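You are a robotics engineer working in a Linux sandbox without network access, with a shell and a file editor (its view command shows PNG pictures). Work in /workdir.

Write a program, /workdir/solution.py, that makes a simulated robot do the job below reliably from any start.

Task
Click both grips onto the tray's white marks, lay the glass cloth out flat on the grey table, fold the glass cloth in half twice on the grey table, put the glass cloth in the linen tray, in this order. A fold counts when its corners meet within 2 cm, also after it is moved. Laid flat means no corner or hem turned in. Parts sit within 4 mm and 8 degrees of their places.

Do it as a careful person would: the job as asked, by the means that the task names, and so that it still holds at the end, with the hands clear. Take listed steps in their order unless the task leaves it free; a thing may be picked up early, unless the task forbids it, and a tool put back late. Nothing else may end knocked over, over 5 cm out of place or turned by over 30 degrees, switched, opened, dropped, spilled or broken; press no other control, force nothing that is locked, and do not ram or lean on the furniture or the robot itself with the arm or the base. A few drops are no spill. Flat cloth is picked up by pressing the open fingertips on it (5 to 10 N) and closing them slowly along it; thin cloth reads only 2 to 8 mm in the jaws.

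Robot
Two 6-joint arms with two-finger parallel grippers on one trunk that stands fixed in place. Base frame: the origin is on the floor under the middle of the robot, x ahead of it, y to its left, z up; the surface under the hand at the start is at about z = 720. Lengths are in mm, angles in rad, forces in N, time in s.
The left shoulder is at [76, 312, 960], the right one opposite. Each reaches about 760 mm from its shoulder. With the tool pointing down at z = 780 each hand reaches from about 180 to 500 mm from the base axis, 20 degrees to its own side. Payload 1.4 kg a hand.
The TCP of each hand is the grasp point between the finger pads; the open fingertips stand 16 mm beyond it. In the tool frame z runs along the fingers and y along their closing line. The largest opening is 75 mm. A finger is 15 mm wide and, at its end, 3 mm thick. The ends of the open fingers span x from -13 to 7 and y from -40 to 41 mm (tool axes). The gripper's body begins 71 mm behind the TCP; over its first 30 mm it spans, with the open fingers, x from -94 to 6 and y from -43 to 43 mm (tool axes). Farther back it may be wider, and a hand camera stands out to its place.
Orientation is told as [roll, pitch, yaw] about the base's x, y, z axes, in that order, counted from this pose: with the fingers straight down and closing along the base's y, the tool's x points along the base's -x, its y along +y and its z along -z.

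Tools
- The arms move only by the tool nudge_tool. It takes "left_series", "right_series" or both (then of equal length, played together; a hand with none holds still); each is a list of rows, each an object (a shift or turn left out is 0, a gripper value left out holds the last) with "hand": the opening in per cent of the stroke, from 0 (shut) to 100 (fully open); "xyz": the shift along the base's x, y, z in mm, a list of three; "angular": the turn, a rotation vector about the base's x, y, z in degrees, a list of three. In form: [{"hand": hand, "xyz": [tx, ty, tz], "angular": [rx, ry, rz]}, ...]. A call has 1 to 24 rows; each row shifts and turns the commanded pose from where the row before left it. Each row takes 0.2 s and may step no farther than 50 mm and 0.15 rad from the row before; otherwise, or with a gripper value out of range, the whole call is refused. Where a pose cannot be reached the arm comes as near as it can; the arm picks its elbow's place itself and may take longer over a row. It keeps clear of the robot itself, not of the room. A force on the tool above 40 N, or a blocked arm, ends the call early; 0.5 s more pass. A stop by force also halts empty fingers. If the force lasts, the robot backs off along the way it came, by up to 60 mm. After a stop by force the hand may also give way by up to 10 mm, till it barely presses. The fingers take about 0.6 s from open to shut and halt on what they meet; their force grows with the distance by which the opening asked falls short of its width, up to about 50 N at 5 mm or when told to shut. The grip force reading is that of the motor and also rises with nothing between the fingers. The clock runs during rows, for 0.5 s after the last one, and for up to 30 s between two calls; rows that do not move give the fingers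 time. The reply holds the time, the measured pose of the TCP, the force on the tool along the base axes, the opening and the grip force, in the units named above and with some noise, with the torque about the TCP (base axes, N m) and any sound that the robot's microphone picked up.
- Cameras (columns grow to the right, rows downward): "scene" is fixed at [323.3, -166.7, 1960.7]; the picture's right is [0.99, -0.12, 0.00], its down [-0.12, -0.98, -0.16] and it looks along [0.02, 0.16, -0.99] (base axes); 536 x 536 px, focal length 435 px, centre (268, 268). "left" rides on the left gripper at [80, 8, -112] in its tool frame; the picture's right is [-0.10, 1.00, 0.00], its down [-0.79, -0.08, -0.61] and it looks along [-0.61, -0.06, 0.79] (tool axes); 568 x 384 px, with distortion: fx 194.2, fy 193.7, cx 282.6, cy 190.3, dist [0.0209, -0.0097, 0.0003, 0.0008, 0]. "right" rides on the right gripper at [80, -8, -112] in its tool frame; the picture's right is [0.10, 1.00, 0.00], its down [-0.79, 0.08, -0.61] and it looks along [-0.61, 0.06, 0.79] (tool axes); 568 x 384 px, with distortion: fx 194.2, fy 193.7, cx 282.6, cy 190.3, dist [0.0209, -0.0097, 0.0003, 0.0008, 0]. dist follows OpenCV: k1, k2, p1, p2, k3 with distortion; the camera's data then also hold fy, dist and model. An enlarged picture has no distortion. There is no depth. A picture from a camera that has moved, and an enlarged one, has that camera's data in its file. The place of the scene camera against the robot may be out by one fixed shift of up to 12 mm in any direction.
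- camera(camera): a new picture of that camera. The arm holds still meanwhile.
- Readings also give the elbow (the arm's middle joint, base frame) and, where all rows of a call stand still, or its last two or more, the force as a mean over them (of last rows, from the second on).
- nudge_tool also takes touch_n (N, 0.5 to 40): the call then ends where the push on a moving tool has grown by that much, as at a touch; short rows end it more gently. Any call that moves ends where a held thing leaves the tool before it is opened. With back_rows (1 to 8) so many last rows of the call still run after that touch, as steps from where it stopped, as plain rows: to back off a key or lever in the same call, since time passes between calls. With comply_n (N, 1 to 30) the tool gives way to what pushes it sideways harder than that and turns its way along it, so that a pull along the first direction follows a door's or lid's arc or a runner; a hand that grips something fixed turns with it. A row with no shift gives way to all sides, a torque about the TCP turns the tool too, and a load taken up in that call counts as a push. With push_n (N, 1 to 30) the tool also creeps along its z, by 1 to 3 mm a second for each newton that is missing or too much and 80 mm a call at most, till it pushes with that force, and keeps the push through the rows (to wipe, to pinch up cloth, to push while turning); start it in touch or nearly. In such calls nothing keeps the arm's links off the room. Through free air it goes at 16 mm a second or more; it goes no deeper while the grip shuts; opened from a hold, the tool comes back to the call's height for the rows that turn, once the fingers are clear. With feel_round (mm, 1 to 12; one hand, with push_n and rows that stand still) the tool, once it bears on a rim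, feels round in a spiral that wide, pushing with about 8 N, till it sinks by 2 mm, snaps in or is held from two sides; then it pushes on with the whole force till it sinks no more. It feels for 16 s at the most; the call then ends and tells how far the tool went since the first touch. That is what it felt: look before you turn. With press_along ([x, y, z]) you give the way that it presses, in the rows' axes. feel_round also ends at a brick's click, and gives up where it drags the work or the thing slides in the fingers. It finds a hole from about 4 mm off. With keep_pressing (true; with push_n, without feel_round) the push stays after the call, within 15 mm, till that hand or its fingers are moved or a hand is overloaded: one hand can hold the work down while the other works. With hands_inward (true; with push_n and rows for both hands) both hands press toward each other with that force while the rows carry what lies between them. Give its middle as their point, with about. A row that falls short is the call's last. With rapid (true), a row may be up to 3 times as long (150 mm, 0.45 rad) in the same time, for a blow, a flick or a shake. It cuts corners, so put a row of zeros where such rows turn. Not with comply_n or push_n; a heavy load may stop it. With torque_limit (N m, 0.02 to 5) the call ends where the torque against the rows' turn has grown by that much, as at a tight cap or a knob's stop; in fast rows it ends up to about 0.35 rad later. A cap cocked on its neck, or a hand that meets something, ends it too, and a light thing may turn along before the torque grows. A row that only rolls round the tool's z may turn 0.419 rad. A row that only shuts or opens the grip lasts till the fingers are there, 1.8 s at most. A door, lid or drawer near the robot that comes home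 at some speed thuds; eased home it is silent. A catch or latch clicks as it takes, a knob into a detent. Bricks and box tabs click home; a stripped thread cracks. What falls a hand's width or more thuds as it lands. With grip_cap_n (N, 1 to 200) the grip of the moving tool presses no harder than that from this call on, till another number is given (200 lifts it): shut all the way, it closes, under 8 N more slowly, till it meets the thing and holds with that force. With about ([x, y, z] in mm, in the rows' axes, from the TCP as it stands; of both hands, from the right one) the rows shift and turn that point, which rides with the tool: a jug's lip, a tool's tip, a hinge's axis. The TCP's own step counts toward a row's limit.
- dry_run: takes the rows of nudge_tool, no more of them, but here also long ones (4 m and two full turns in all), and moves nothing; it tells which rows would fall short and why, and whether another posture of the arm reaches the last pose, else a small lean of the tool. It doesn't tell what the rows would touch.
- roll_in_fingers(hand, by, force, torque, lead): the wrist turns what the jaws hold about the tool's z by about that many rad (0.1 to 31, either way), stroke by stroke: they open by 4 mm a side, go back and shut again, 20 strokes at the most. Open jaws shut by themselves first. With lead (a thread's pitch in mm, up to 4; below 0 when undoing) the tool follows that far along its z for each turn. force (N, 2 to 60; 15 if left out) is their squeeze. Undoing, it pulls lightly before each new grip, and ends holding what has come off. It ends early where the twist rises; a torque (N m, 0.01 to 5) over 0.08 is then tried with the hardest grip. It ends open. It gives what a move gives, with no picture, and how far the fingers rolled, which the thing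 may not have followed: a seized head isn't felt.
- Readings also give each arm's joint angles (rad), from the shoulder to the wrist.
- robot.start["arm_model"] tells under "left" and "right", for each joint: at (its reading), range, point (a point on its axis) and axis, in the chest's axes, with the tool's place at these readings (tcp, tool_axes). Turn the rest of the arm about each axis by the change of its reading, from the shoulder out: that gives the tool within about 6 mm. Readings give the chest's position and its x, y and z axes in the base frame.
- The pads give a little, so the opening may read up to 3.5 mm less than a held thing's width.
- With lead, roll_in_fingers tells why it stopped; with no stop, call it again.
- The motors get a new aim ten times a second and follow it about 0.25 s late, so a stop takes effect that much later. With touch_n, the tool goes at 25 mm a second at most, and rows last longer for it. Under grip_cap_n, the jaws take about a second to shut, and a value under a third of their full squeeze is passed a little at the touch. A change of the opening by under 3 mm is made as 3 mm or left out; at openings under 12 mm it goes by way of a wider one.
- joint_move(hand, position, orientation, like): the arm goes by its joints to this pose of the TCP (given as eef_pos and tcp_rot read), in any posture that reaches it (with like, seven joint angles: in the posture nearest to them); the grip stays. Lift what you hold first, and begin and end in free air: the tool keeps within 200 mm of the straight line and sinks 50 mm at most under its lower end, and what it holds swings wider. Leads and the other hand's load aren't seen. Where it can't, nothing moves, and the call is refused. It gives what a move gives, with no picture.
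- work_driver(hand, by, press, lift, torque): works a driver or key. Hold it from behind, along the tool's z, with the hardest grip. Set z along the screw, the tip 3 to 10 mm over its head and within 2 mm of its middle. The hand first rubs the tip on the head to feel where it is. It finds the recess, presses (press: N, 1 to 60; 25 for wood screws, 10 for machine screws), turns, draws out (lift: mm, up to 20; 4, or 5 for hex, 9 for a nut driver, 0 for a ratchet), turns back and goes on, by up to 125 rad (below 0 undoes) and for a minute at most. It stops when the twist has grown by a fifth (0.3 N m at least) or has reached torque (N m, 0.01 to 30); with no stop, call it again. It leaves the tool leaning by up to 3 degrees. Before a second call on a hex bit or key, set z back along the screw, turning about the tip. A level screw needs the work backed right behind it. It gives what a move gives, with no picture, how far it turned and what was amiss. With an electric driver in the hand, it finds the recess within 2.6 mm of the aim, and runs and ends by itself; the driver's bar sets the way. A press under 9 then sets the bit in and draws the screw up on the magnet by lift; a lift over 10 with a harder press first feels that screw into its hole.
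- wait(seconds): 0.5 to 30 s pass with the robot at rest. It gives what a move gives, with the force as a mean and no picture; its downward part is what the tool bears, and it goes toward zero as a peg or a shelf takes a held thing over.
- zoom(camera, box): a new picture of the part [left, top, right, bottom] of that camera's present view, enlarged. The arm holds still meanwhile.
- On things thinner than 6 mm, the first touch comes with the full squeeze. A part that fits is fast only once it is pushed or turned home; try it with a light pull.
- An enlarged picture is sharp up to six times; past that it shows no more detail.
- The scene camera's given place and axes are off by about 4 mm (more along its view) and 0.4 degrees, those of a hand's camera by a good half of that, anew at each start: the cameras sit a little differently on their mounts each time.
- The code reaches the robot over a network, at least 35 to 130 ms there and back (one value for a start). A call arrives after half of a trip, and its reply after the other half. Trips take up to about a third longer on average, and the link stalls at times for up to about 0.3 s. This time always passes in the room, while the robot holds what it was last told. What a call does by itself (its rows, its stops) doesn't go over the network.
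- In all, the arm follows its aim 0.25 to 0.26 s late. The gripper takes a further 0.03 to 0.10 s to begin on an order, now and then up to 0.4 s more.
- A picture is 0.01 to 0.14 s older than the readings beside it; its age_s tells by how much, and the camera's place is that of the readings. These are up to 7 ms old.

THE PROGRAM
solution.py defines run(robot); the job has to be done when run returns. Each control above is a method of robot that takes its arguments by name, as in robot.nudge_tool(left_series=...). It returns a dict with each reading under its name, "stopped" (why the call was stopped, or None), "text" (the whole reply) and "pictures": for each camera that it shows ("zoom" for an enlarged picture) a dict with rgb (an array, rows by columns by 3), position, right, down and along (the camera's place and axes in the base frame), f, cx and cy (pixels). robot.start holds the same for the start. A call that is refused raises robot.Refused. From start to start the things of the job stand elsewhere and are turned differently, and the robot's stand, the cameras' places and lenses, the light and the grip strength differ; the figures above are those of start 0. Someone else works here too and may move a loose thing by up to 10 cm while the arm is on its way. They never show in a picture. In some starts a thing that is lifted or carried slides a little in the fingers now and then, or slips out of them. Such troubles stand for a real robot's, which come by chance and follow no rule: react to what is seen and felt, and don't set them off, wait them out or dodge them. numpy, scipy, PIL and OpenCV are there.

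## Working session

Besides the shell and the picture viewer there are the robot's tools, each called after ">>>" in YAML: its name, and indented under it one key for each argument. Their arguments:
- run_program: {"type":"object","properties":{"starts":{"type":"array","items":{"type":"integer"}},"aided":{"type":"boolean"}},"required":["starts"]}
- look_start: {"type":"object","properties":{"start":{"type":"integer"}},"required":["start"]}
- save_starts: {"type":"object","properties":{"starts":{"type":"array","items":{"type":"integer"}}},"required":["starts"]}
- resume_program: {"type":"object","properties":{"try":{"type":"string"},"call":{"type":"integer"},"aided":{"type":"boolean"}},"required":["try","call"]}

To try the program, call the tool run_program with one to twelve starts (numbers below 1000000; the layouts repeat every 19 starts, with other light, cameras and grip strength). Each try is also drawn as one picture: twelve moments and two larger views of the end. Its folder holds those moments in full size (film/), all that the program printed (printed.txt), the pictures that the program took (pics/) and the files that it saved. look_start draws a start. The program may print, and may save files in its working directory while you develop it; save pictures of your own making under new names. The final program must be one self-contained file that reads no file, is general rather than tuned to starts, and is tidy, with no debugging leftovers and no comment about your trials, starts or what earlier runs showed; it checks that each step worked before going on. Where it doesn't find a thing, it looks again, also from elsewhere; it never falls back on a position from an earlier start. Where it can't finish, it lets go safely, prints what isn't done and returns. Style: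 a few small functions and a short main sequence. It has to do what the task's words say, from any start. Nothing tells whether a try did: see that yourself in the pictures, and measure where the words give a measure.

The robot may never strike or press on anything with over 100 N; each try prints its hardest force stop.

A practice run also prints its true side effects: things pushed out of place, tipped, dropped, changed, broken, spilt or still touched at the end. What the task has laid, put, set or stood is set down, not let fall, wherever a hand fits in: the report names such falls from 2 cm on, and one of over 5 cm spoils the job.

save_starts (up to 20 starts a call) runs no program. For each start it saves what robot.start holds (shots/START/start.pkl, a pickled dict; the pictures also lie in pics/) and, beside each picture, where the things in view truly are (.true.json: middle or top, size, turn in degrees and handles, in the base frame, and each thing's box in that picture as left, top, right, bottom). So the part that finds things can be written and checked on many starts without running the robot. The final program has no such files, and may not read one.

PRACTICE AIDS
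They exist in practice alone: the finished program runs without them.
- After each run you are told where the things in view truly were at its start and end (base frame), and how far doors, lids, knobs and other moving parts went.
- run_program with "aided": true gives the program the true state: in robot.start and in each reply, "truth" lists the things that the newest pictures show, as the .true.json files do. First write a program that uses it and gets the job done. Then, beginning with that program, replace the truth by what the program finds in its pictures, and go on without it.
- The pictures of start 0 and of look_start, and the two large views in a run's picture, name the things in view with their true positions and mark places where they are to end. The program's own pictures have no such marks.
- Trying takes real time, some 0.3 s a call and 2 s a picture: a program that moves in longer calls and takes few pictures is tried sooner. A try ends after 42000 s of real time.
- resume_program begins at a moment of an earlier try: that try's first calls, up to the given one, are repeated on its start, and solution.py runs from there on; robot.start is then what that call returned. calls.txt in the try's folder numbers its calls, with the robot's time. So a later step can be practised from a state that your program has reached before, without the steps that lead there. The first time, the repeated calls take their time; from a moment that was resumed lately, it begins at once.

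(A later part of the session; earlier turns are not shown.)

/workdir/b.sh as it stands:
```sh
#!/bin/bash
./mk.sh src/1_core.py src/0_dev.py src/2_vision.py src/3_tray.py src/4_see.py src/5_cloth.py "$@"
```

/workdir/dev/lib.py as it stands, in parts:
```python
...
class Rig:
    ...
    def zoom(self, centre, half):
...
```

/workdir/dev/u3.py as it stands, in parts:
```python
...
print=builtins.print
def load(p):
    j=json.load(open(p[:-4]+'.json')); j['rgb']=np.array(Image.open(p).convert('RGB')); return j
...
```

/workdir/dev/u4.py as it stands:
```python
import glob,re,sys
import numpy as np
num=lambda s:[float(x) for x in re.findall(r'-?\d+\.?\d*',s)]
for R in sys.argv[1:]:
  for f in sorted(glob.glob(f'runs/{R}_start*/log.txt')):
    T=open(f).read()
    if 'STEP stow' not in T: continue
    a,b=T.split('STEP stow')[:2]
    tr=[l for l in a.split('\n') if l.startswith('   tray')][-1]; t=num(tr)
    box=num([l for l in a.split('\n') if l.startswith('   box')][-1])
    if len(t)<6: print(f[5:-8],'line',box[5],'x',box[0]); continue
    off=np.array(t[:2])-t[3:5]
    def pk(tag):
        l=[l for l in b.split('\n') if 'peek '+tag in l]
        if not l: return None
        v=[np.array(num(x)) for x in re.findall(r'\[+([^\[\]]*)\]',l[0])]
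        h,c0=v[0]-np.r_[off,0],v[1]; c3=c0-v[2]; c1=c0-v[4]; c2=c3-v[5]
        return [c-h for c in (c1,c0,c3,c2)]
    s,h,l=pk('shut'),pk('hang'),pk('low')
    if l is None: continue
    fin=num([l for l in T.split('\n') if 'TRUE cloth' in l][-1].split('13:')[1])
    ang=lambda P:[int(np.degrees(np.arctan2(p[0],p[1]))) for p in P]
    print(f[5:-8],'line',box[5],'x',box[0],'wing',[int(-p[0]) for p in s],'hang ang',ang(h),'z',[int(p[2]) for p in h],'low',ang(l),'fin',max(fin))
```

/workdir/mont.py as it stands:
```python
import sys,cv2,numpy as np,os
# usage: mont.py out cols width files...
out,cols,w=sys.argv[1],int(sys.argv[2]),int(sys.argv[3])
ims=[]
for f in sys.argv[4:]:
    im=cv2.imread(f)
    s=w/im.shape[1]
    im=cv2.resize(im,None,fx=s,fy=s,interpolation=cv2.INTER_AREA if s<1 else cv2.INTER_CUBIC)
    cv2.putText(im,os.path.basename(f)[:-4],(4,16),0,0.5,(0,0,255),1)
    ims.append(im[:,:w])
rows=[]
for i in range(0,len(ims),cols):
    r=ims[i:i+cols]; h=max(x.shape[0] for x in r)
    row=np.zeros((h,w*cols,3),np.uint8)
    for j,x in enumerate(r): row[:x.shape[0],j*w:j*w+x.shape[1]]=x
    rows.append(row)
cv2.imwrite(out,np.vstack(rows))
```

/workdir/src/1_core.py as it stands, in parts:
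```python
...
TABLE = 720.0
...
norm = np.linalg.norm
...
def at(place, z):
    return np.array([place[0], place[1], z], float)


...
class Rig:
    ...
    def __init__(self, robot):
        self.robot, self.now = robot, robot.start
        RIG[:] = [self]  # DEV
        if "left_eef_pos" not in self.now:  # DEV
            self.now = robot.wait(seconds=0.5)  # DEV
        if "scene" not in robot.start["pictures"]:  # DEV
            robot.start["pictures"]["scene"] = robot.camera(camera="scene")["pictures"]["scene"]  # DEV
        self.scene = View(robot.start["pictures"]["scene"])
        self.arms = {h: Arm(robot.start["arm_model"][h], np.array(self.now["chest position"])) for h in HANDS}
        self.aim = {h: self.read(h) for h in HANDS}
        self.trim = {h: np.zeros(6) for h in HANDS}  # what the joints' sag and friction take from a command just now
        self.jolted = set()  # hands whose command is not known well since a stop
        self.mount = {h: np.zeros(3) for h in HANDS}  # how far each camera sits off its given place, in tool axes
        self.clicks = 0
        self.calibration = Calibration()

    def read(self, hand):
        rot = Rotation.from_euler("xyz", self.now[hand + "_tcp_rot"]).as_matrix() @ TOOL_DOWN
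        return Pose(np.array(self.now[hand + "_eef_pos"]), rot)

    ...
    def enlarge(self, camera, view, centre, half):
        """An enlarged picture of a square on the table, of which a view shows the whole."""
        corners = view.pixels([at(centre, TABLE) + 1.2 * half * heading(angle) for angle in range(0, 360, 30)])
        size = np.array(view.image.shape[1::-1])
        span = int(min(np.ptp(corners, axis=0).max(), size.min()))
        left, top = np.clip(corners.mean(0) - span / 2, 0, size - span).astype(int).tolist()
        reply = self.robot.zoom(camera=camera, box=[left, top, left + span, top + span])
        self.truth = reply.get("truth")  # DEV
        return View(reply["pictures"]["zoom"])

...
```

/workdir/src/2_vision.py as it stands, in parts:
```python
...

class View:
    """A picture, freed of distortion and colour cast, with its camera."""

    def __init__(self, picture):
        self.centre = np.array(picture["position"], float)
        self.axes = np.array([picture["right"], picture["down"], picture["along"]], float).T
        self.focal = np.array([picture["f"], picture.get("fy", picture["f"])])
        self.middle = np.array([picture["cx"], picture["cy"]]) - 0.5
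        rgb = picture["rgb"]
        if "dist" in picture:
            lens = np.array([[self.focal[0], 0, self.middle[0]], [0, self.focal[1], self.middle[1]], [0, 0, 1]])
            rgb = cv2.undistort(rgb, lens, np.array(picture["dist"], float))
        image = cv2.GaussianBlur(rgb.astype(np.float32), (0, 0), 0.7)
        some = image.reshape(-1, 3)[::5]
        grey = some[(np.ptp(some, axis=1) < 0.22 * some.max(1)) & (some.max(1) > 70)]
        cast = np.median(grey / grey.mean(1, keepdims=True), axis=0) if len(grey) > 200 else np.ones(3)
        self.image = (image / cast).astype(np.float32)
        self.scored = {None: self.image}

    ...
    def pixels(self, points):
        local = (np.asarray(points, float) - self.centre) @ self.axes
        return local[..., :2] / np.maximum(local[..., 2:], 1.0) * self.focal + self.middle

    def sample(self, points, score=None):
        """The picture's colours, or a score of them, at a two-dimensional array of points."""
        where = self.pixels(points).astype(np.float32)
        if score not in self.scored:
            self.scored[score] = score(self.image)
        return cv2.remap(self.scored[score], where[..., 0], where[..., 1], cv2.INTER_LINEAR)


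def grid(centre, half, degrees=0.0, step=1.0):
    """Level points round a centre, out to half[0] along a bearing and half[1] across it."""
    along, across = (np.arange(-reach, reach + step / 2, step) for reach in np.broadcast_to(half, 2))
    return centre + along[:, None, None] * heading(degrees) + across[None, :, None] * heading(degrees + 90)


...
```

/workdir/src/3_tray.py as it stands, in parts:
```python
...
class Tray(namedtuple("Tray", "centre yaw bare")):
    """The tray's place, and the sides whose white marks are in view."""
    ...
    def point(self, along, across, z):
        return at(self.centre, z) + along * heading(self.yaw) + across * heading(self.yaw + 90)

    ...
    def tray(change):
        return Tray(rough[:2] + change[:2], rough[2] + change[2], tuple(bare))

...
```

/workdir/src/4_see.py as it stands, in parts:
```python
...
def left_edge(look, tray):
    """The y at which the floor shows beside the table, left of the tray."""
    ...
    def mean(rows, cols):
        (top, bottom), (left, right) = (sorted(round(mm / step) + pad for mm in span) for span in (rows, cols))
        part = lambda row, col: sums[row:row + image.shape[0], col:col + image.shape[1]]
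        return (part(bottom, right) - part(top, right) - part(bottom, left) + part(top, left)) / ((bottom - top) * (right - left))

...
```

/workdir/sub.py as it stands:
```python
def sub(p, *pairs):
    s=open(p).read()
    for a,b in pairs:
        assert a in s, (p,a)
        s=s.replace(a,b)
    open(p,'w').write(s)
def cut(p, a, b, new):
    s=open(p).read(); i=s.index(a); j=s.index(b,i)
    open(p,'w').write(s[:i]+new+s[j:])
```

```bash
cd /workdir && cp -r src src_old18 && python3 - <<'E'
from sub import sub
sub('src/2_vision.py',
('''class View:
    """A picture, freed of distortion and colour cast, with its camera."""

    def __init__(self, picture):''','''def colour_cast(image):
    """The tint of what should be grey."""
    some = image.reshape(-1, 3)[::5]
    grey = some[(np.ptp(some, axis=1) < 0.22 * some.max(1)) & (some.max(1) > 70)]
    return np.median(grey / grey.mean(1, keepdims=True), axis=0) if len(grey) > 200 else np.ones(3)


class View:
    """A picture, freed of distortion and colour cast, with its camera."""

    def __init__(self, picture, cast=None):'''),
('''        some = image.reshape(-1, 3)[::5]
        grey = some[(np.ptp(some, axis=1) < 0.22 * some.max(1)) & (some.max(1) > 70)]
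        cast = np.median(grey / grey.mean(1, keepdims=True), axis=0) if len(grey) > 200 else np.ones(3)
        self.image = (image / cast).astype(np.float32)
''','''        self.cast = colour_cast(image) if cast is None else cast
        self.image = (image / self.cast).astype(np.float32)
'''))
sub('src/1_core.py',
('''        self.scene = View(robot.start["pictures"]["scene"])
''','''        self.scene = View(robot.start["pictures"]["scene"])
        self.casts = {"scene": self.scene.cast * colour_cast(self.scene.sample(grid(at((480, -20), TABLE), (200, 380), step=2)))}
'''),
('''        return View(reply["pictures"]["zoom"])''','''        return View(reply["pictures"]["zoom"], self.casts.get(camera))'''))
E
cat > dev/u8.py <<'E'
exec(open('/workdir/dev/u3.py').read().split("if __name__")[0])
import re
for d in sorted(glob.glob('runs/178_start*')+glob.glob('runs/177_start*')):
    if not os.path.isdir(d): continue
    sc=View(load(d+'/pics/000_scene.png')); cast=sc.cast*colour_cast(sc.sample(grid(at((480,-20),TABLE),(200,380),step=2)))
    Z=[z for z in sorted(glob.glob(d+'/pics/*zoom.png'),key=lambda z:int(os.path.basename(z).split('_')[0]))]
    T=open(d+'/log.txt').read(); L=T.split('SEARCH left_edge')[0].split('   edges')[0]; t=[l for l in L.split('\n') if l.startswith('   tray')]
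    if not t or ('edges' not in T and '502' not in d): continue
    v=[float(x) for x in re.findall(r'-?\d+\.?\d*',t[-1])]; tray=Tray(np.array(v[:2]),v[2],())
    c=grid(tray.point(50,170,TABLE),(180,130))[180,130]
    best=min(Z[:40],key=lambda z:(lambda w: norm(w.pixels(c)-np.array(w.image.shape[:2])/2))(View(load(z))))
    out=[]
    for k in (None,cast):
        try: out.append(round(left_edge(lambda *a: View(load(best),k),tray),1))
        except Trouble as e: out.append(None)
    print(d,best[-14:],out,[l for l in T.split('\n') if l.startswith('   edges')])
E
python3 dev/u8.py
```

```text
runs/177_start103 s/126_zoom.png [np.float64(428.2), np.float64(428.2)] ['   edges 428.23262423007304 [(207.0, 414.0)]']
runs/177_start105 s/149_zoom.png [np.float64(528.6), np.float64(528.6)] ['   edges 528.6055464832108 [(157.0, 514.0)]']
runs/177_start106 s/127_zoom.png [np.float64(478.0), np.float64(478.0)] ['   edges 478.09537485545604 [(157.0, 464.0)]']
runs/177_start107 s/107_zoom.png [np.float64(412.9), np.float64(412.9)] ['   edges 412.9141195051717 [(257.0, 414.0)]']
runs/177_start108 s/140_zoom.png [np.float64(506.8), np.float64(506.8)] ['   edges 506.81565085866475 [(157.0, 514.0)]']
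runs/177_start109 s/110_zoom.png [np.float64(414.6), np.float64(414.6)] ['   edges 414.592723268584 [(207.0, 414.0)]']
runs/177_start110 s/216_zoom.png [np.float64(419.7), np.float64(419.7)] ['   edges 419.6791517345479 [(207.0, 414.0)]']
runs/177_start111 s/120_zoom.png [np.float64(510.0), np.float64(510.0)] ['   edges 510.05990447152806 [(157.0, 514.0)]']
runs/177_start112 s/128_zoom.png [np.float64(513.0), np.float64(514.0)] ['   edges 513.0587782532366 [(157.0, 514.0)]']
runs/177_start113 s/111_zoom.png [np.float64(423.6), np.float64(423.6)] ['   edges 423.61243043000263 [(207.0, 414.0)]']
runs/177_start89 s/126_zoom.png [np.float64(534.5), np.float64(534.5)] ['   edges 534.4692724190016 [(157.0, 514.0)]']
runs/178_start501 s/142_zoom.png [np.float64(472.9), np.float64(472.9)] ['   edges 472.8536116110921 []']
runs/178_start502 s/097_zoom.png [None, np.float64(418.7)] ['   edges 420.70166252815784 []']
runs/178_start503 s/100_zoom.png [np.float64(367.5), np.float64(367.5)] ['   edges 367.4792280318652 []']
runs/178_start504 s/192_zoom.png [np.float64(524.4), np.float64(524.4)] ['   edges 524.4510339759056 []']
runs/178_start505 s/120_zoom.png [np.float64(471.0), np.float64(471.0)] ['   edges 471.01634788312015 []']
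runs/178_start506 s/101_zoom.png [np.float64(430.0), np.float64(430.0)] ['   edges 430.0206255304645 []']
runs/178_start507 s/120_zoom.png [np.float64(513.2), np.float64(513.2)] ['   edges 513.1485675849916 []']
runs/178_start508 s/109_zoom.png [np.float64(423.5), np.float64(423.5)] ['   edges 423.4704868952286 []']
runs/178_start509 s/104_zoom.png [np.float64(413.9), np.float64(413.9)] ['   edges 413.89799377434815 []']
runs/178_start510 s/119_zoom.png [np.float64(515.9), np.float64(515.9)] ['   edges 515.9269126925947 []']
runs/178_start511 s/311_zoom.png [np.float64(526.1), np.float64(526.1)] ['   edges 526.0424988672173 []']
```

```bash
cd /workdir && ./b.sh src/6_main.py && cat rep.sh
```

```text
built
#!/bin/bash
for d in $(ls -dv runs/$1_start*); do echo -n "${d#*start}: "; grep "TRUE cloth" $d/log.txt | tail -1 | sed 's/.*13://; s/{}//' | tr '\n' ' '; grep -h "^STEP\|Looking\|SEARCH\|RETRY\|Not done" $d/log.txt | cut -c1-70 | tr '\n' ' ' | sed 's/STEP //g'; echo; done
grep "note:" runs/$1_start*/log.txt | grep -v snap | sed 's/.*start//; s/.log.txt: *note//' | cut -c1-150 | head -20
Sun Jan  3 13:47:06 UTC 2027
```

>>> run_program:
  starts: [500,511,506,104,103,112,114,115,116,117,118,119]
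  aided: true

```text
start 500: the program ran to its end; ended at 488 s after 508 calls; force stops 0; side effects: none; picture: runs/185_start500/film.png
truly, at the start (base frame, mm): linen tray middle [392.0, 369.0, 740.0], turned -91.0 degrees; tray grip middle [343.0, 390.0, 736.0], turned -91.0 degrees; tray grip middle [442.0, 348.0, 736.0], turned -91.0 degrees; glass cloth middle [439.0, -168.0, 738.0], its own corners [[384.0, -54.0, 721.0], [526.0, -78.0, 721.0], [432.0, -200.0, 743.0], [275.0, -260.0, 722.0]], 30% lying open; grey table top [547.0, 39.0, 720.0], turned -90.0 degrees; linen tray top [392.0, 369.0, 725.0], turned -1.0 degrees
truly, at the end (base frame, mm): linen tray middle [401.0, 379.0, 740.0], turned -90.0 degrees; tray grip middle [238.0, 379.0, 759.0], turned -91.0 degrees; tray grip middle [564.0, 378.0, 759.0], turned -90.0 degrees; glass cloth middle [410.0, 394.0, 729.0], its own corners [[525.0, 469.0, 732.0], [534.0, 459.0, 726.0], [534.0, 458.0, 736.0], [536.0, 458.0, 727.0]], 26% lying open; grey table top [547.0, 39.0, 720.0], turned -90.0 degrees; linen tray top [401.0, 379.0, 725.0], turned 0.0 degrees

start 511: the program ran to its end; ended at 508 s after 519 calls; force stops 0; side effects: none; picture: runs/185_start511/film.png
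truly, at the start (base frame, mm): linen tray middle [397.0, 372.0, 740.0], turned -91.0 degrees; tray grip middle [348.0, 393.0, 736.0], turned -91.0 degrees; tray grip middle [447.0, 351.0, 736.0], turned -91.0 degrees; glass cloth middle [439.0, -168.0, 738.0], its own corners [[384.0, -54.0, 721.0], [526.0, -78.0, 721.0], [432.0, -200.0, 743.0], [275.0, -260.0, 722.0]], 30% lying open; grey table top [547.0, 39.0, 720.0], turned -90.0 degrees; linen tray top [397.0, 372.0, 725.0], turned -1.0 degrees
truly, at the end (base frame, mm): linen tray middle [408.0, 384.0, 740.0], turned -87.0 degrees; tray grip middle [245.0, 376.0, 759.0], turned -87.0 degrees; tray grip middle [570.0, 392.0, 759.0], turned -87.0 degrees; glass cloth middle [439.0, 400.0, 729.0], its own corners [[561.0, 470.0, 728.0], [558.0, 468.0, 726.0], [558.0, 472.0, 731.0], [563.0, 474.0, 729.0]], 26% lying open; grey table top [547.0, 39.0, 720.0], turned -90.0 degrees; linen tray top [408.0, 384.0, 725.0], turned 3.0 degrees

start 506: the program ran to its end; ended at 544 s after 511 calls; force stops 0; side effects: none; picture: runs/185_start506/film.png
truly, at the start (base frame, mm): linen tray middle [499.0, 259.0, 740.0], turned -95.0 degrees; tray grip middle [451.0, 283.0, 736.0], turned -95.0 degrees; tray grip middle [547.0, 234.0, 736.0], turned -95.0 degrees; glass cloth middle [539.0, -268.0, 738.0], its own corners [[484.0, -154.0, 721.0], [626.0, -178.0, 721.0], [532.0, -300.0, 743.0], [375.0, -360.0, 722.0]], 30% lying open; grey table top [647.0, -61.0, 720.0], turned -90.0 degrees; linen tray top [499.0, 259.0, 725.0], turned -5.0 degrees
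truly, at the end (base frame, mm): linen tray middle [503.0, 265.0, 740.0], turned -95.0 degrees; tray grip middle [341.0, 279.0, 759.0], turned -95.0 degrees; tray grip middle [665.0, 252.0, 759.0], turned -94.0 degrees; glass cloth middle [513.0, 278.0, 728.0], its own corners [[635.0, 358.0, 728.0], [631.0, 351.0, 726.0], [634.0, 345.0, 731.0], [636.0, 349.0, 728.0]], 27% lying open; grey table top [647.0, -61.0, 720.0], turned -90.0 degrees; linen tray top [503.0, 265.0, 725.0], turned -5.0 degrees

start 104: the program ran to its end; ended at 600 s after 612 calls; force stops 0; side effects: none; picture: runs/185_start104/film.png
truly, at the start (base frame, mm): linen tray middle [505.0, 218.0, 740.0], turned -92.0 degrees; tray grip middle [456.0, 240.0, 736.0], turned -92.0 degrees; tray grip middle [555.0, 196.0, 736.0], turned -92.0 degrees; glass cloth middle [539.0, -318.0, 738.0], its own corners [[484.0, -204.0, 721.0], [626.0, -228.0, 721.0], [532.0, -350.0, 743.0], [375.0, -410.0, 722.0]], 30% lying open; grey table top [647.0, -111.0, 720.0], turned -90.0 degrees; linen tray top [505.0, 218.0, 725.0], turned -2.0 degrees
truly, at the end (base frame, mm): linen tray middle [514.0, 224.0, 740.0], turned -90.0 degrees; tray grip middle [351.0, 223.0, 759.0], turned -90.0 degrees; tray grip middle [677.0, 224.0, 759.0], turned -90.0 degrees; glass cloth middle [523.0, 233.0, 728.0], its own corners [[642.0, 314.0, 728.0], [644.0, 301.0, 726.0], [643.0, 305.0, 731.0], [646.0, 308.0, 729.0]], 27% lying open; grey table top [647.0, -111.0, 720.0], turned -90.0 degrees; linen tray top [514.0, 224.0, 725.0], turned 0.0 degrees

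start 103: the program ran to its end; ended at 641 s after 607 calls; force stops 0; side effects: none; picture: runs/185_start103/film.png
truly, at the start (base frame, mm): linen tray middle [446.0, 254.0, 740.0], turned -87.0 degrees; tray grip middle [395.0, 271.0, 736.0], turned -87.0 degrees; tray grip middle [497.0, 237.0, 736.0], turned -87.0 degrees; glass cloth middle [489.0, -268.0, 738.0], its own corners [[434.0, -154.0, 721.0], [576.0, -178.0, 721.0], [482.0, -300.0, 743.0], [325.0, -360.0, 722.0]], 30% lying open; grey table top [597.0, -61.0, 720.0], turned -90.0 degrees; linen tray top [446.0, 254.0, 725.0], turned 3.0 degrees
truly, at the end (base frame, mm): linen tray middle [453.0, 256.0, 740.0], turned -85.0 degrees; tray grip middle [291.0, 242.0, 759.0], turned -85.0 degrees; tray grip middle [615.0, 269.0, 759.0], turned -85.0 degrees; glass cloth middle [471.0, 266.0, 728.0], its own corners [[586.0, 356.0, 728.0], [586.0, 351.0, 726.0], [578.0, 353.0, 732.0], [581.0, 357.0, 728.0]], 26% lying open; grey table top [597.0, -61.0, 720.0], turned -90.0 degrees; linen tray top [453.0, 256.0, 725.0], turned 5.0 degrees

start 112: the program ran to its end; ended at 540 s after 554 calls; force stops 0; side effects: none; picture: runs/185_start112/film.png
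truly, at the start (base frame, mm): linen tray middle [397.0, 372.0, 740.0], turned -91.0 degrees; tray grip middle [348.0, 393.0, 736.0], turned -91.0 degrees; tray grip middle [447.0, 351.0, 736.0], turned -91.0 degrees; glass cloth middle [439.0, -168.0, 738.0], its own corners [[384.0, -54.0, 721.0], [526.0, -78.0, 721.0], [432.0, -200.0, 743.0], [275.0, -260.0, 722.0]], 30% lying open; grey table top [547.0, 39.0, 720.0], turned -90.0 degrees; linen tray top [397.0, 372.0, 725.0], turned -1.0 degrees
truly, at the end (base frame, mm): linen tray middle [399.0, 387.0, 740.0], turned -89.0 degrees; tray grip middle [236.0, 385.0, 759.0], turned -89.0 degrees; tray grip middle [562.0, 389.0, 759.0], turned -89.0 degrees; glass cloth middle [425.0, 405.0, 730.0], its own corners [[547.0, 475.0, 728.0], [545.0, 468.0, 726.0], [557.0, 460.0, 731.0], [558.0, 464.0, 726.0]], 26% lying open; grey table top [547.0, 39.0, 720.0], turned -90.0 degrees; linen tray top [399.0, 387.0, 725.0], turned 1.0 degrees

start 114: the program ran to its end; ended at 499 s after 496 calls; force stops 0; side effects: none; picture: runs/185_start114/film.png
truly, at the start (base frame, mm): linen tray middle [442.0, 261.0, 740.0], turned -90.0 degrees; tray grip middle [393.0, 281.0, 736.0], turned -90.0 degrees; tray grip middle [492.0, 241.0, 736.0], turned -90.0 degrees; glass cloth middle [489.0, -268.0, 738.0], its own corners [[434.0, -154.0, 721.0], [576.0, -178.0, 721.0], [482.0, -300.0, 743.0], [325.0, -360.0, 722.0]], 30% lying open; grey table top [597.0, -61.0, 720.0], turned -90.0 degrees; linen tray top [442.0, 261.0, 725.0], turned 0.0 degrees
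truly, at the end (base frame, mm): linen tray middle [453.0, 266.0, 740.0], turned -89.0 degrees; tray grip middle [290.0, 265.0, 759.0], turned -90.0 degrees; tray grip middle [616.0, 268.0, 759.0], turned -89.0 degrees; glass cloth middle [465.0, 281.0, 728.0], its own corners [[582.0, 367.0, 727.0], [581.0, 358.0, 726.0], [584.0, 358.0, 730.0], [586.0, 362.0, 728.0]], 27% lying open; grey table top [597.0, -61.0, 720.0], turned -90.0 degrees; linen tray top [453.0, 266.0, 725.0], turned 1.0 degrees

start 115: the program ran to its end; ended at 472 s after 488 calls; force stops 0; side effects: none; picture: runs/185_start115/film.png
truly, at the start (base frame, mm): linen tray middle [440.0, 248.0, 740.0], turned -91.0 degrees; tray grip middle [391.0, 270.0, 736.0], turned -91.0 degrees; tray grip middle [490.0, 227.0, 736.0], turned -91.0 degrees; glass cloth middle [489.0, -268.0, 738.0], its own corners [[434.0, -154.0, 721.0], [576.0, -178.0, 721.0], [482.0, -300.0, 743.0], [325.0, -360.0, 722.0]], 30% lying open; grey table top [597.0, -61.0, 720.0], turned -90.0 degrees; linen tray top [440.0, 248.0, 725.0], turned -1.0 degrees
truly, at the end (base frame, mm): linen tray middle [449.0, 255.0, 740.0], turned -89.0 degrees; tray grip middle [286.0, 251.0, 759.0], turned -88.0 degrees; tray grip middle [612.0, 259.0, 759.0], turned -89.0 degrees; glass cloth middle [474.0, 265.0, 728.0], its own corners [[594.0, 350.0, 728.0], [591.0, 343.0, 726.0], [589.0, 341.0, 734.0], [595.0, 345.0, 728.0]], 27% lying open; grey table top [597.0, -61.0, 720.0], turned -90.0 degrees; linen tray top [449.0, 255.0, 725.0], turned 1.0 degrees

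start 116: the program ran to its end; ended at 519 s after 544 calls; force stops 0; side effects: none; picture: runs/185_start116/film.png
truly, at the start (base frame, mm): linen tray middle [405.0, 291.0, 740.0], turned -80.0 degrees; tray grip middle [352.0, 303.0, 736.0], turned -80.0 degrees; tray grip middle [457.0, 280.0, 736.0], turned -80.0 degrees; glass cloth middle [439.0, -218.0, 738.0], its own corners [[384.0, -104.0, 721.0], [526.0, -128.0, 721.0], [432.0, -250.0, 743.0], [275.0, -310.0, 722.0]], 30% lying open; grey table top [547.0, -11.0, 720.0], turned -90.0 degrees; linen tray top [405.0, 291.0, 725.0], turned 10.0 degrees
truly, at the end (base frame, mm): linen tray middle [418.0, 302.0, 740.0], turned -77.0 degrees; tray grip middle [259.0, 266.0, 759.0], turned -77.0 degrees; tray grip middle [577.0, 338.0, 759.0], turned -77.0 degrees; glass cloth middle [427.0, 314.0, 728.0], its own corners [[517.0, 425.0, 728.0], [521.0, 415.0, 726.0], [527.0, 413.0, 731.0], [530.0, 417.0, 727.0]], 27% lying open; grey table top [547.0, -11.0, 720.0], turned -90.0 degrees; linen tray top [418.0, 302.0, 725.0], turned 13.0 degrees

start 117: the program ran to its end; ended at 505 s after 542 calls; force stops 0; side effects: none; picture: runs/185_start117/film.png
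truly, at the start (base frame, mm): linen tray middle [454.0, 299.0, 740.0], turned -93.0 degrees; tray grip middle [405.0, 321.0, 736.0], turned -93.0 degrees; tray grip middle [503.0, 276.0, 736.0], turned -93.0 degrees; glass cloth middle [489.0, -218.0, 738.0], its own corners [[434.0, -104.0, 721.0], [576.0, -128.0, 721.0], [482.0, -250.0, 743.0], [325.0, -310.0, 722.0]], 30% lying open; grey table top [597.0, -11.0, 720.0], turned -90.0 degrees; linen tray top [454.0, 299.0, 725.0], turned -3.0 degrees
truly, at the end (base frame, mm): linen tray middle [460.0, 304.0, 740.0], turned -91.0 degrees; tray grip middle [297.0, 307.0, 759.0], turned -91.0 degrees; tray grip middle [623.0, 302.0, 759.0], turned -91.0 degrees; glass cloth middle [462.0, 310.0, 728.0], its own corners [[582.0, 385.0, 727.0], [577.0, 375.0, 726.0], [584.0, 381.0, 731.0], [585.0, 387.0, 728.0]], 26% lying open; grey table top [597.0, -11.0, 720.0], turned -90.0 degrees; linen tray top [460.0, 304.0, 725.0], turned -1.0 degrees

start 118: the program ran to its end; ended at 553 s after 561 calls; force stops 0; side effects: none; picture: runs/185_start118/film.png
truly, at the start (base frame, mm): linen tray middle [390.0, 259.0, 740.0], turned -89.0 degrees; tray grip middle [339.0, 278.0, 736.0], turned -89.0 degrees; tray grip middle [440.0, 240.0, 736.0], turned -89.0 degrees; glass cloth middle [439.0, -268.0, 738.0], its own corners [[384.0, -154.0, 721.0], [526.0, -178.0, 721.0], [432.0, -300.0, 743.0], [275.0, -360.0, 722.0]], 30% lying open; grey table top [547.0, -61.0, 720.0], turned -90.0 degrees; linen tray top [390.0, 259.0, 725.0], turned 1.0 degrees
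truly, at the end (base frame, mm): linen tray middle [397.0, 266.0, 740.0], turned -87.0 degrees; tray grip middle [234.0, 258.0, 759.0], turned -87.0 degrees; tray grip middle [560.0, 274.0, 759.0], turned -87.0 degrees; glass cloth middle [414.0, 280.0, 729.0], its own corners [[536.0, 358.0, 726.0], [535.0, 342.0, 726.0], [534.0, 353.0, 730.0], [541.0, 353.0, 726.0]], 26% lying open; grey table top [547.0, -61.0, 720.0], turned -90.0 degrees; linen tray top [397.0, 266.0, 725.0], turned 3.0 degrees

start 119: the program ran to its end; ended at 590 s after 603 calls; force stops 0; side effects: none; picture: runs/185_start119/film.png
truly, at the start (base frame, mm): linen tray middle [447.0, 250.0, 740.0], turned -99.0 degrees; tray grip middle [401.0, 278.0, 736.0], turned -99.0 degrees; tray grip middle [493.0, 222.0, 736.0], turned -99.0 degrees; glass cloth middle [489.0, -268.0, 738.0], its own corners [[434.0, -154.0, 721.0], [576.0, -178.0, 721.0], [482.0, -300.0, 743.0], [325.0, -360.0, 722.0]], 30% lying open; grey table top [597.0, -61.0, 720.0], turned -90.0 degrees; linen tray top [447.0, 250.0, 725.0], turned -9.0 degrees
truly, at the end (base frame, mm): linen tray middle [454.0, 253.0, 740.0], turned -99.0 degrees; tray grip middle [293.0, 278.0, 759.0], turned -98.0 degrees; tray grip middle [615.0, 229.0, 759.0], turned -99.0 degrees; glass cloth middle [460.0, 263.0, 728.0], its own corners [[591.0, 321.0, 728.0], [589.0, 310.0, 726.0], [588.0, 319.0, 740.0], [592.0, 322.0, 729.0]], 26% lying open; grey table top [597.0, -61.0, 720.0], turned -90.0 degrees; linen tray top [454.0, 253.0, 725.0], turned -9.0 degrees
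```

```bash
cd /workdir; ./rep.sh 185 | cut -c1-260; python3 dev/u4.py 185 | cut -c1-200; grep -h "sides\|LOOSE" runs/185_start*/log.txt | head -40
```

```text
103:  [ 5.4 10.2  6.4  5.1  9.4  8.1]  spread spread spread fold1 fold2 uncurl slide stow home 
104:  [13.3  6.5  4.7  7.3  9.5  7.9]  spread spread spread fold1 fold2 uncurl slide stow home 
112:  [ 7.5 15.3  6.5 15.7 18.3 13.6]  spread spread fold1 fold2 uncurl slide stow home 
114:  [9.1 5.  4.9 6.5 9.7 6.7]  spread spread fold1 fold2 uncurl slide stow home 
115:  [ 7.9  8.5  9.4  5.1 11.9  4.9]  spread spread fold1 fold2 uncurl slide stow home 
116:  [11.   8.1  6.4 15.3 15.9  9.3]  spread spread fold1 fold2 unroll uncurl slide stow home 
117:  [11.2 10.5  6.8  3.7  6.  14.6]  spread spread fold1 fold2 Looking again: the fingers do not hold the cloth. fold2 uncurl slide stow home 
118:  [16.  11.7  8.1  7.1  6.7 12.5]  spread spread fold1 fold2 uncurl slide stow home 
119:  [11.4 16.7 12.1  1.7 12.5 12.7]  spread spread spread fold1 fold2 uncurl slide stow home 
500:  [14.7 10.   9.2 16.3 14.8  2.4]  spread spread fold1 fold2 uncurl slide stow home 
506:  [ 8.3  8.4  5.4  9.1 13.4  5.7]  spread spread fold1 fold2 uncurl slide stow home 
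511:  [4.1 6.4 5.7 4.6 4.7 8.4]  spread spread fold1 fold2 uncurl slide stow home 
112: 365.1 ['stopped in row 4 (right hand): the held thing left the tool; the commanded pose is now the measured one']
115: 371.0 ['stopped in row 6 (left hand): the held thing left the tool; the commanded pose is now the measured one']
185_start103 line 2.5 x 343.9 wing [58, 61, 63, 61] hang ang [9, 0, -45, -64] z [5, 6, -10, -15] low [15, 9, -9, -22] fin 10.2
185_start104 line 1.0 x 353.1 wing [59, 70, 62, 61] hang ang [-2, -23, -52, -60] z [5, 0, -5, -4] low [6, 0, -26, -36] fin 13.3
185_start112 line 1.5 x 352.9 wing [64, 70, 57, 51] hang ang [-4, -28, -35, -36] z [13, 11, 21, 24] low [13, 4, -14, -21] fin 18.3
185_start114 line 1.5 x 353.0 wing [67, 73, 65, 61] hang ang [-1, -12, -37, -57] z [-9, -9, -4, -10] low [17, 11, -4, -11] fin 9.7
185_start115 line 0.0 x 349.5 wing [66, 72, 65, 61] hang ang [9, -13, -40, -50] z [2, 0, -3, -12] low [17, 12, -9, -14] fin 11.9
185_start116 line 0.0 x 350.5 wing [68, 75, 62, 59] hang ang [-3, -22, -31, -41] z [-8, -12, 3, 2] low [8, 3, -15, -27] fin 15.9
185_start117 line 2.7 x 352.1 wing [55, 63, 62, 58] hang ang [5, -25, -37, -50] z [-10, -17, -16, -19] low [2, -1, -26, -40] fin 14.6
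185_start118 line 2.7 x 346.7 wing [36, 55, 51, 53] hang ang [16, -31, -41, -55] z [5, 2, 5, -6] low [18, 0, -22, -32] fin 16.0
185_start119 line 1.5 x 349.5 wing [51, 61, 62, 62] hang ang [11, 2, -37, -68] z [1, 1, -1, -13] low [12, 9, 8, -19] fin 16.7
185_start500 line 1.2 x 350.2 wing [60, 67, 56, 55] hang ang [2, -18, -42, -81] z [5, 2, 5, -14] low [15, -4, -20, -53] fin 16.3
185_start506 line 6.3 x 359.2 wing [69, 76, 65, 60] hang ang [2, -16, -41, -60] z [-12, -13, -15, -17] low [13, 7, -1, -21] fin 13.4
185_start511 line 2.7 x 354.3 wing [56, 60, 62, 64] hang ang [-2, -16, -40, -59] z [13, 14, 10, 3] low [25, 14, -11, -28] fin 8.4
   LOOSE 236 343
   sides [468.4 329.8 482.1 332.3]
   sides [486.5 328.3 484.3 332.1]
   LOOSE 829 1019
   LOOSE 172 316
   sides [469.7 329.2 482.8 329.2]
   sides [489.5 322.4 484.2 328.9]
   LOOSE 913 1073
   LOOSE 196 321
   LOOSE 140 164
   LOOSE 149 282
   LOOSE 224 270
   sides [472.3 333.4 487.9 331.8]
   LOOSE 210 310
   LOOSE 406 513
   sides [492.4 327.2 484.3 330. ]
   LOOSE 206 314
   LOOSE 567 659
   LOOSE 0 158
   sides [490.7 328.3 481.6 329.7]
   LOOSE 219 315
   sides [487.8 330.  485.2 327.8]
   LOOSE 217 292
   LOOSE 439 512
   LOOSE 113 132
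   LOOSE 221 322
   sides [490.4 327.7 479.8 332.1]
   LOOSE 212 281
   LOOSE 104 138
   sides [497.8 329.6 488.1 333.5]
   LOOSE 225 294
   LOOSE 102 133
   LOOSE 307 362
   sides [455.5 330.4 485.7 326.8]
   sides [492.1 325.2 487.1 329.4]
   LOOSE 714 839
   LOOSE 167 300
   sides [475.1 331.7 486.8 334. ]
   LOOSE 212 302
   LOOSE 479 570
```

```bash
cd /workdir && python3 dev/u2.py 185 2>&1 | cut -c1-200 | head -40; for s in 103 104 112 119 500; do echo == $s; grep -n "peek\|sides\|TRUE cloth\|STEP\|span" runs/185_start$s/log.txt | sed -n '1,/fold1/p' | grep -v "pressed\|gathered" | cut -c1-190; done | head -90
```

```text
130 Counter({'0': 95, '-0.5': 20, '-2.5': 6, '-3': 3, '5': 2, '2.5': 1, '-5': 1, '2': 1}) Counter({'16': 110, '9': 15, '22': 4, '27': 1}) Counter({'0': 117, '-1.4': 6, '1.4': 6, '-2.8': 1})
-1 [-163.10606061   -1.1       ] [0.82459885 1.61985783]
  fin -0.2303030303030303 0.8612833442495718 -2.0 1.5
1 [162.6546875   1.284375 ] [1.412105   2.34448947]
  fin 0.08593750000000003 0.9397252237190135 -1.8 1.8
('156_start59', [-163.1, -0.5], '0', 'press', '2.5', '16', -0.5)
('156_start59', [163.3, 4.7], '0', 'press', '-2.5', '16', 1.6)
('157_start63', [162.0, 3.8], '0', 'press', '5', '16', -0.2)
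('157_start64', [164.9, 6.8], '-1.4', 'press', '5', '16', 0.7)
('157_start66', [163.0, 3.0], '0', 'press', '-2.5', '16', -0.8)
('165_start93', [163.2, -5.2], '0', 'press', '-2.5', '9', -0.2)
('171_start94', [163.4, 2.5], '0', 'press', '-2.5', '16', -1.5)
('171_start96', [161.0, 4.0], '0', 'press', '-2.5', '16', 1.0)
('177_start103', [162.0, 3.9], '0', 'press', '-2.5', '16', -0.2)
('177_start110', [-161.1, -6.2], '0', 'press', '-5', '16', -2.0)
('185_start103', [-164.2, 0.6], '0', 'press', '-0.5', '16', -1.5)
('185_start103', [162.0, 4.9], '0', 'press', '-3', '16', 0.8)
('185_start104', [-163.1, -0.7], '0', 'press', '-0.5', '16', -0.7)
('185_start104', [162.0, 3.0], '0', 'press', '-0.5', '16', 1.0)
('185_start112', [-163.0, 0.8], '0', 'press', '2', '16', -1.2)
('185_start112', [161.9, -5.7], '0', 'press', '-3', '9', 0.3)
('185_start114', [-164.0, -2.0], '1.4', 'press', '-0.5', '16', 1.0)
('185_start114', [162.0, 1.0], '0', 'press', '-0.5', '16', 0.0)
('185_start115', [-163.0, 0.2], '0', 'press', '-0.5', '16', -1.7)
('185_start115', [163.0, 1.0], '0', 'press', '-0.5', '16', -1.0)
('185_start116', [-162.9, 0.5], '0', 'press', '-0.5', '16', 0.5)
('185_start116', [163.6, 0.6], '0', 'press', '-0.5', '16', -0.2)
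('185_start117', [-162.1, -2.5], '0', 'press', '-0.5', '9', -0.5)
('185_start117', [162.0, 1.7], '0', 'press', '-0.5', '16', 0.7)
('185_start118', [-163.0, -0.0], '0', 'press', '-0.5', '16', 1.0)
('185_start118', [165.0, 0.1], '0', 'press', '-0.5', '16', -1.8)
('185_start119', [-164.9, -0.8], '1.4', 'press', '-0.5', '16', 1.5)
('185_start119', [163.2, -0.1], '0', 'press', '-0.5', '16', -0.1)
('185_start500', [-163.0, -1.7], '0', 'press', '-0.5', '16', -0.7)
('185_start500', [162.1, -1.3], '0', 'press', '-0.5', '16', 0.7)
('185_start506', [-162.4, -2.2], '0', 'press', '-0.5', '16', 0.8)
('185_start506', [166.4, -0.4], '0', 'press', '-0.5', '16', -0.7)
('185_start511', [-163.1, -0.7], '0', 'press', '-0.5', '16', 0.3)
('185_start511', [165.1, -4.1], '0', 'press', '-3', '22', 0.8)
== 103
69:   TRUE cloth [[434, -154, 721], [576, -178, 721], [482, -300, 743], [325, -360, 722]] 0.3 784.0 01,12,23,30,02,13: [144.  155.6 169.4 233.1 155.3 310. ] {}
72:STEP spread
77:   peek slid [[391, -34, 738]] c0 [395  -9 721] 0-3 [ 72 355  -1] 1-2 [ 96 153 -11] 0-1 [-187  133    0] 3-2 [-163  -69  -10]
79:   TRUE cloth [[397, -11, 721], [582, -142, 721], [486, -295, 732], [323, -364, 722]] 0.42 783.0 01,12,23,30,02,13: [226.7 181.  177.3 360.7 297.8 341.1] {}
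82:STEP spread
92:   peek pinched [2.9] [[326, -347, 758]] c0 [397 -11 721] 0-3 [ 66 331  -4] 1-2 [ 96 152 -11] 0-1 [-185  131    0] 3-2 [-155  -48   -7]
102:   peek pinched [2.6] [[391, -39, 759]] c0 [392 -35 727] 0-3 [ 51 293   6] 1-2 [ 96 152 -11] 0-1 [-190  107    6] 3-2 [-145  -34  -11]
103:   span 454.0 436.8
104:   peek hang 712 294.0 [] c0 [ 739  101 1052] 0-3 [-11 403   7] 1-2 [ -8 475  11] 0-1 [-28 -22 249] 3-2 [-25  50 253]
105:   peek over [[328, 88, 770], [330, -318, 763]] c0 [323 100 747] 0-3 [ -6 425  11] 1-2 [ -6 488   0] 0-1 [-329  -24   26] 3-2 [-329   39   15]
106:   peek down [[299, 97, 747], [298, -324, 743]] c0 [292 103 721] 0-3 [ -5 436  -1] 1-2 [ -1 488   0] 0-1 [-334  -18    0] 3-2 [-330   34    1]
107:   peek opened [[297, 124, 737], [298, -352, 736]] c0 [293 145 720] 0-3 [ -2 477  -1] 1-2 [  0 485   0] 0-1 [-330   22   -1] 3-2 [-328   30    0]
109:   TRUE cloth [[289, 135, 721], [623, 123, 721], [624, -363, 721], [291, -337, 721]] 0.97 735.0 01,12,23,30,02,13: [334.2 486.  334.  472.  600.2 567.3] {}
116:   sides [468.4 329.8 482.1 332.3]
117:STEP spread
127:   peek pinched [3.2] [[286, -309, 757]] c0 [271 110 721] 0-3 [-20 428  -8] 1-2 [-12 490   0] 0-1 [-334   -7    0] 3-2 [-326   55    8]
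136:   peek pinched [2.6] [[276, 85, 755]] c0 [272  90 726] 0-3 [-22 388   2] 1-2 [ -5 490   0] 0-1 [-332  -33    5] 3-2 [-315   69    3]
137:   span 430.0 409.8
138:   peek hang 712 294.0 [] c0 [ 743   92 1058] 0-3 [-15 383   3] 1-2 [ -8 473  15] 0-1 [-22 -29 249] 3-2 [-15  61 261]
139:   peek over [[330, 76, 762], [329, -302, 764]] c0 [335  91 737] 0-3 [ -4 405   2] 1-2 [ -4 494   0] 0-1 [-317  -29   16] 3-2 [-317   60   14]
140:   peek down [[302, 84, 742], [299, -310, 744]] c0 [302  93 721] 0-3 [ -3 412   0] 1-2 [  7 492   0] 0-1 [-329  -18    0] 3-2 [-319   62    0]
141:   peek opened [[296, 116, 736], [294, -341, 737]] c0 [297 135 720] 0-3 [ -4 504  -1] 1-2 [  7 488   0] 0-1 [-331   22   -1] 3-2 [-320    6    0]
143:   TRUE cloth [[295, 128, 721], [628, 113, 721], [621, -374, 721], [289, -361, 723]] 0.98 727.0 01,12,23,30,02,13: [333.3 487.1 332.3 489.  598.6 582.8] {}
150:   sides [486.5 328.3 484.3 332.1]
151:STEP fold1
== 104
57:   TRUE cloth [[484, -204, 721], [626, -228, 721], [532, -350, 743], [375, -410, 722]] 0.3 784.0 01,12,23,30,02,13: [144.  155.6 169.4 233.1 155.3 310. ] {}
60:STEP spread
64:   peek slid [[427, -100, 737]] c0 [426 -60 720] 0-3 [ 53 355  -2] 1-2 [ 90 155 -11] 0-1 [-200  130   -1] 3-2 [-163  -70  -10]
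66:   TRUE cloth [[429, -62, 721], [626, -190, 721], [536, -345, 732], [373, -415, 722]] 0.43 779.0 01,12,23,30,02,13: [234.9 179.6 177.7 357.4 302.8 338.6] {}
69:STEP spread
79:   peek pinched [2.0] [[381, -418, 756]] c0 [429 -62 721] 0-3 [ 47 334  -3] 1-2 [ 90 155 -10] 0-1 [-197  128    0] 3-2 [-154  -51   -7]
90:   peek pinched [1.5] [[428, -113, 754]] c0 [422 -78 737] 0-3 [ 30 305  15] 1-2 [ 91 156 -10] 0-1 [-205  111   16] 3-2 [-144  -38   -9]
91:   span 442.0 427.4
92:   peek hang 702 299.0 [] c0 [ 698   51 1047] 0-3 [-40 417  -4] 1-2 [ -4 470 -51] 0-1 [-40  11 291] 3-2 [ -4  64 244]
93:   peek over [[333, 17, 765], [332, -384, 764]] c0 [318  39 738] 0-3 [-10 419  -1] 1-2 [-17 491   0] 0-1 [-323  -42   17] 3-2 [-330   30   18]
94:   peek down [[303, 23, 744], [302, -394, 745]] c0 [286  50 724] 0-3 [-12 435   0] 1-2 [-17 491   0] 0-1 [-327  -30    3] 3-2 [-332   26    3]
95:   peek opened [[301, 48, 737], [301, -412, 737]] c0 [281  66 721] 0-3 [-16 485  -1] 1-2 [-17 488   0] 0-1 [-331  -11    0] 3-2 [-332   -8    1]
97:   TRUE cloth [[275, 72, 721], [609, 81, 721], [621, -407, 721], [287, -401, 722]] 0.97 732.0 01,12,23,30,02,13: [334.1 488.1 334.1 473.2 590.9 579.7] {}
104:   sides [469.7 329.2 482.8 329.2]
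105:STEP spread
115:   peek pinched [2.2] [[286, -393, 757]] c0 [272  68 721] 0-3 [-18 444  -4] 1-2 [-15 489   0] 0-1 [-333   -9    0] 3-2 [-330   36    4]
125:   peek pinched [2.0] [[287, 23, 759]] c0 [276  47 729] 0-3 [-13 408   8] 1-2 [ -7 486   0] 0-1 [-328  -33    8] 3-2 [-322   45    0]
126:   span 442.0 427.6
127:   peek hang 692 294.0 [] c0 [ 715   51 1058] 0-3 [-12 430   1] 1-2 [ -3 483   8] 0-1 [-14 -17 237] 3-2 [ -5  36 244]
128:   peek over [[329, 17, 768], [325, -385, 763]] c0 [327  50 741] 0-3 [ -4 431   8] 1-2 [-11 493   0] 0-1 [-313  -29   20] 3-2 [-320   33   12]
129:   peek down [[299, 23, 746], [295, -394, 743]] c0 [292  53 724] 0-3 [ -6 440   3] 1-2 [ -9 491   0] 0-1 [-327  -26    3] 3-2 [-330   25    0]
130:   peek opened [[297, 47, 737], [296, -415, 738]] c0 [287  86 720] 0-3 [-15 507   0] 1-2 [ -6 488   0] 0-1 [-332    8   -1] 3-2 [-323  -11   -1]
132:   TRUE cloth [[283, 75, 722], [618, 78, 721], [628, -411, 721], [299, -419, 722]] 1.0 726.0 01,12,23,30,02,13: [335.  489.1 329.1 494.3 596.  590.6] {}
139:   sides [489.5 322.4 484.2 328.9]
140:STEP fold1
== 112
83:   TRUE cloth [[384, -54, 721], [526, -78, 721], [432, -200, 743], [275, -260, 722]] 0.3 784.0 01,12,23,30,02,13: [144.  155.6 169.4 233.1 155.3 310. ] {}
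86:STEP spread
91:   peek slid [[358, 40, 738]] c0 [358  80 720] 0-3 [ 84 343  -2] 1-2 [101 144 -11] 0-1 [-179  131   -1] 3-2 [-162  -68  -10]
93:   TRUE cloth [[360, 77, 721], [537, -51, 721], [436, -195, 732], [274, -263, 722]] 0.41 783.0 01,12,23,30,02,13: [218.4 176.2 176.  350.7 282.6 337.8] {}
96:STEP spread
108:   peek pinched [2.2] [[288, -254, 755]] c0 [360  77 721] 0-3 [ 74 318  -2] 1-2 [101 144 -11] 0-1 [-177  128    0] 3-2 [-150  -46   -9]
118:   peek pinched [2.1] [[368, 30, 757]] c0 [358  52 725] 0-3 [ 62 279   4] 1-2 [102 144 -11] 0-1 [-180  103    4] 3-2 [-140  -32  -11]
119:   span 442.0 424.3
120:   peek hang 712 294.0 [] c0 [ 734  168 1047] 0-3 [-16 402  -1] 1-2 [ -1 478  -1] 0-1 [-23 -21 251] 3-2 [ -8  55 251]
121:   peek over [[330, 151, 767], [327, -243, 763]] c0 [317 184 745] 0-3 [-15 429  11] 1-2 [-13 487   0] 0-1 [-325  -27   24] 3-2 [-323   31   13]
122:   peek down [[301, 159, 744], [297, -252, 741]] c0 [285 184 721] 0-3 [-13 437   0] 1-2 [-13 488   0] 0-1 [-331  -28    0] 3-2 [-331   23    0]
123:   peek opened [[298, 187, 736], [299, -280, 737]] c0 [284 192 721] 0-3 [-17 475  -1] 1-2 [-13 486   0] 0-1 [-331  -19    0] 3-2 [-327   -8    1]
125:   TRUE cloth [[281, 201, 721], [612, 216, 722], [625, -270, 721], [293, -273, 721]] 0.97 736.0 01,12,23,30,02,13: [331.3 486.2 332.  474.2 583.2 583.9] {}
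132:   sides [472.3 333.4 487.9 331.8]
133:STEP fold1
== 119
64:   TRUE cloth [[434, -154, 721], [576, -178, 721], [482, -300, 743], [325, -360, 722]] 0.3 784.0 01,12,23,30,02,13: [144.  155.6 169.4 233.1 155.3 310. ] {}
67:STEP spread
72:   peek slid [[384, -47, 738]] c0 [390 -11 721] 0-3 [ 67 354  -1] 1-2 [ 95 153 -12] 0-1 [-191  131    0] 3-2 [-163  -70  -11]
74:   TRUE cloth [[391, -13, 721], [581, -142, 721], [486, -295, 733], [323, -365, 722]] 0.42 782.0 01,12,23,30,02,13: [229.7 180.5 177.7 358.5 297.8 341. ] {}
77:STEP spread
87:   peek pinched [2.9] [[324, -356, 756]] c0 [391 -13 721] 0-3 [ 62 329  -3] 1-2 [ 95 152 -11] 0-1 [-190  129    0] 3-2 [-157  -48   -8]
98:   peek pinched [2.1] [[385, -57, 759]] c0 [386 -42 726] 0-3 [ 48 287   5] 1-2 [ 95 152 -11] 0-1 [-195  100    5] 3-2 [-148  -35  -11]
99:   span 454.0 434.4
100:   peek hang 712 294.0 [] c0 [ 742   89 1047] 0-3 [ -8 403  -2] 1-2 [-10 476   5] 0-1 [-23 -19 247] 3-2 [-25  54 254]
101:   peek over [[329, 65, 767], [326, -339, 763]] c0 [324  89 742] 0-3 [ -2 426   6] 1-2 [ -6 489   0] 0-1 [-326  -25   21] 3-2 [-330   38   15]
102:   peek down [[299, 75, 746], [296, -345, 743]] c0 [292  93 721] 0-3 [ -4 435  -2] 1-2 [ -2 490   0] 0-1 [-333  -21    0] 3-2 [-331   34    2]
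103:   peek opened [[298, 105, 737], [297, -374, 735]] c0 [294 106 721] 0-3 [ -4 447   0] 1-2 [  0 488   0] 0-1 [-330  -10    0] 3-2 [-326   31    0]
105:   TRUE cloth [[290, 116, 721], [621, 121, 721], [619, -366, 721], [287, -346, 722]] 0.97 735.0 01,12,23,30,02,13: [331.  487.  332.6 462.  583.6 574.1] {}
112:   sides [455.5 330.4 485.7 326.8]
113:STEP spread
123:   peek pinched [2.2] [[282, -326, 756]] c0 [285 122 721] 0-3 [ -2 449  -9] 1-2 [ -3 491   0] 0-1 [-331    3    0] 3-2 [-332   45    9]
132:   peek pinched [2.2] [[288, 81, 756]] c0 [285  95 723] 0-3 [ -3 402  -3] 1-2 [  5 489   0] 0-1 [-330  -29    2] 3-2 [-322   58    5]
133:   span 454.0 433.0
134:   peek hang 712 294.0 [] c0 [ 742   89 1049] 0-3 [ -7 426  -3] 1-2 [  3 482  -2] 0-1 [-16 -24 249] 3-2 [ -6  32 250]
135:   peek over [[329, 64, 764], [326, -338, 761]] c0 [329  91 740] 0-3 [ -6 437   1] 1-2 [ -9 492   0] 0-1 [-323  -30   19] 3-2 [-326   25   18]
136:   peek down [[299, 73, 743], [295, -346, 740]] c0 [295  94 721] 0-3 [ -7 440   0] 1-2 [ -6 491   0] 0-1 [-332  -26    0] 3-2 [-331   25    0]
```

```bash
cd /workdir && for s in 103 104 112 119 500 115; do ls runs/185_start$s/d*_cloth.png | sed -n 3p; done > /tmp/l; cat /tmp/l; python3 mont.py m.png 3 1500 $(cat /tmp/l)
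```

```text
runs/185_start103/d039_cloth.png
runs/185_start104/d038_cloth.png
runs/185_start112/d039_cloth.png
runs/185_start119/d039_cloth.png
runs/185_start500/d039_cloth.png
runs/185_start115/d038_cloth.png
```

View /workdir/m.png

```text
read_image /workdir/m.png failed: ret.returncode=1, ret.stderr=b'convert: the picture is 4500x2177 pixels; each side may be at most 4096\n'
```

```bash
cd /workdir && python3 mont.py m.png 3 560 $(cat /tmp/l)
```

```text
(no output)
```

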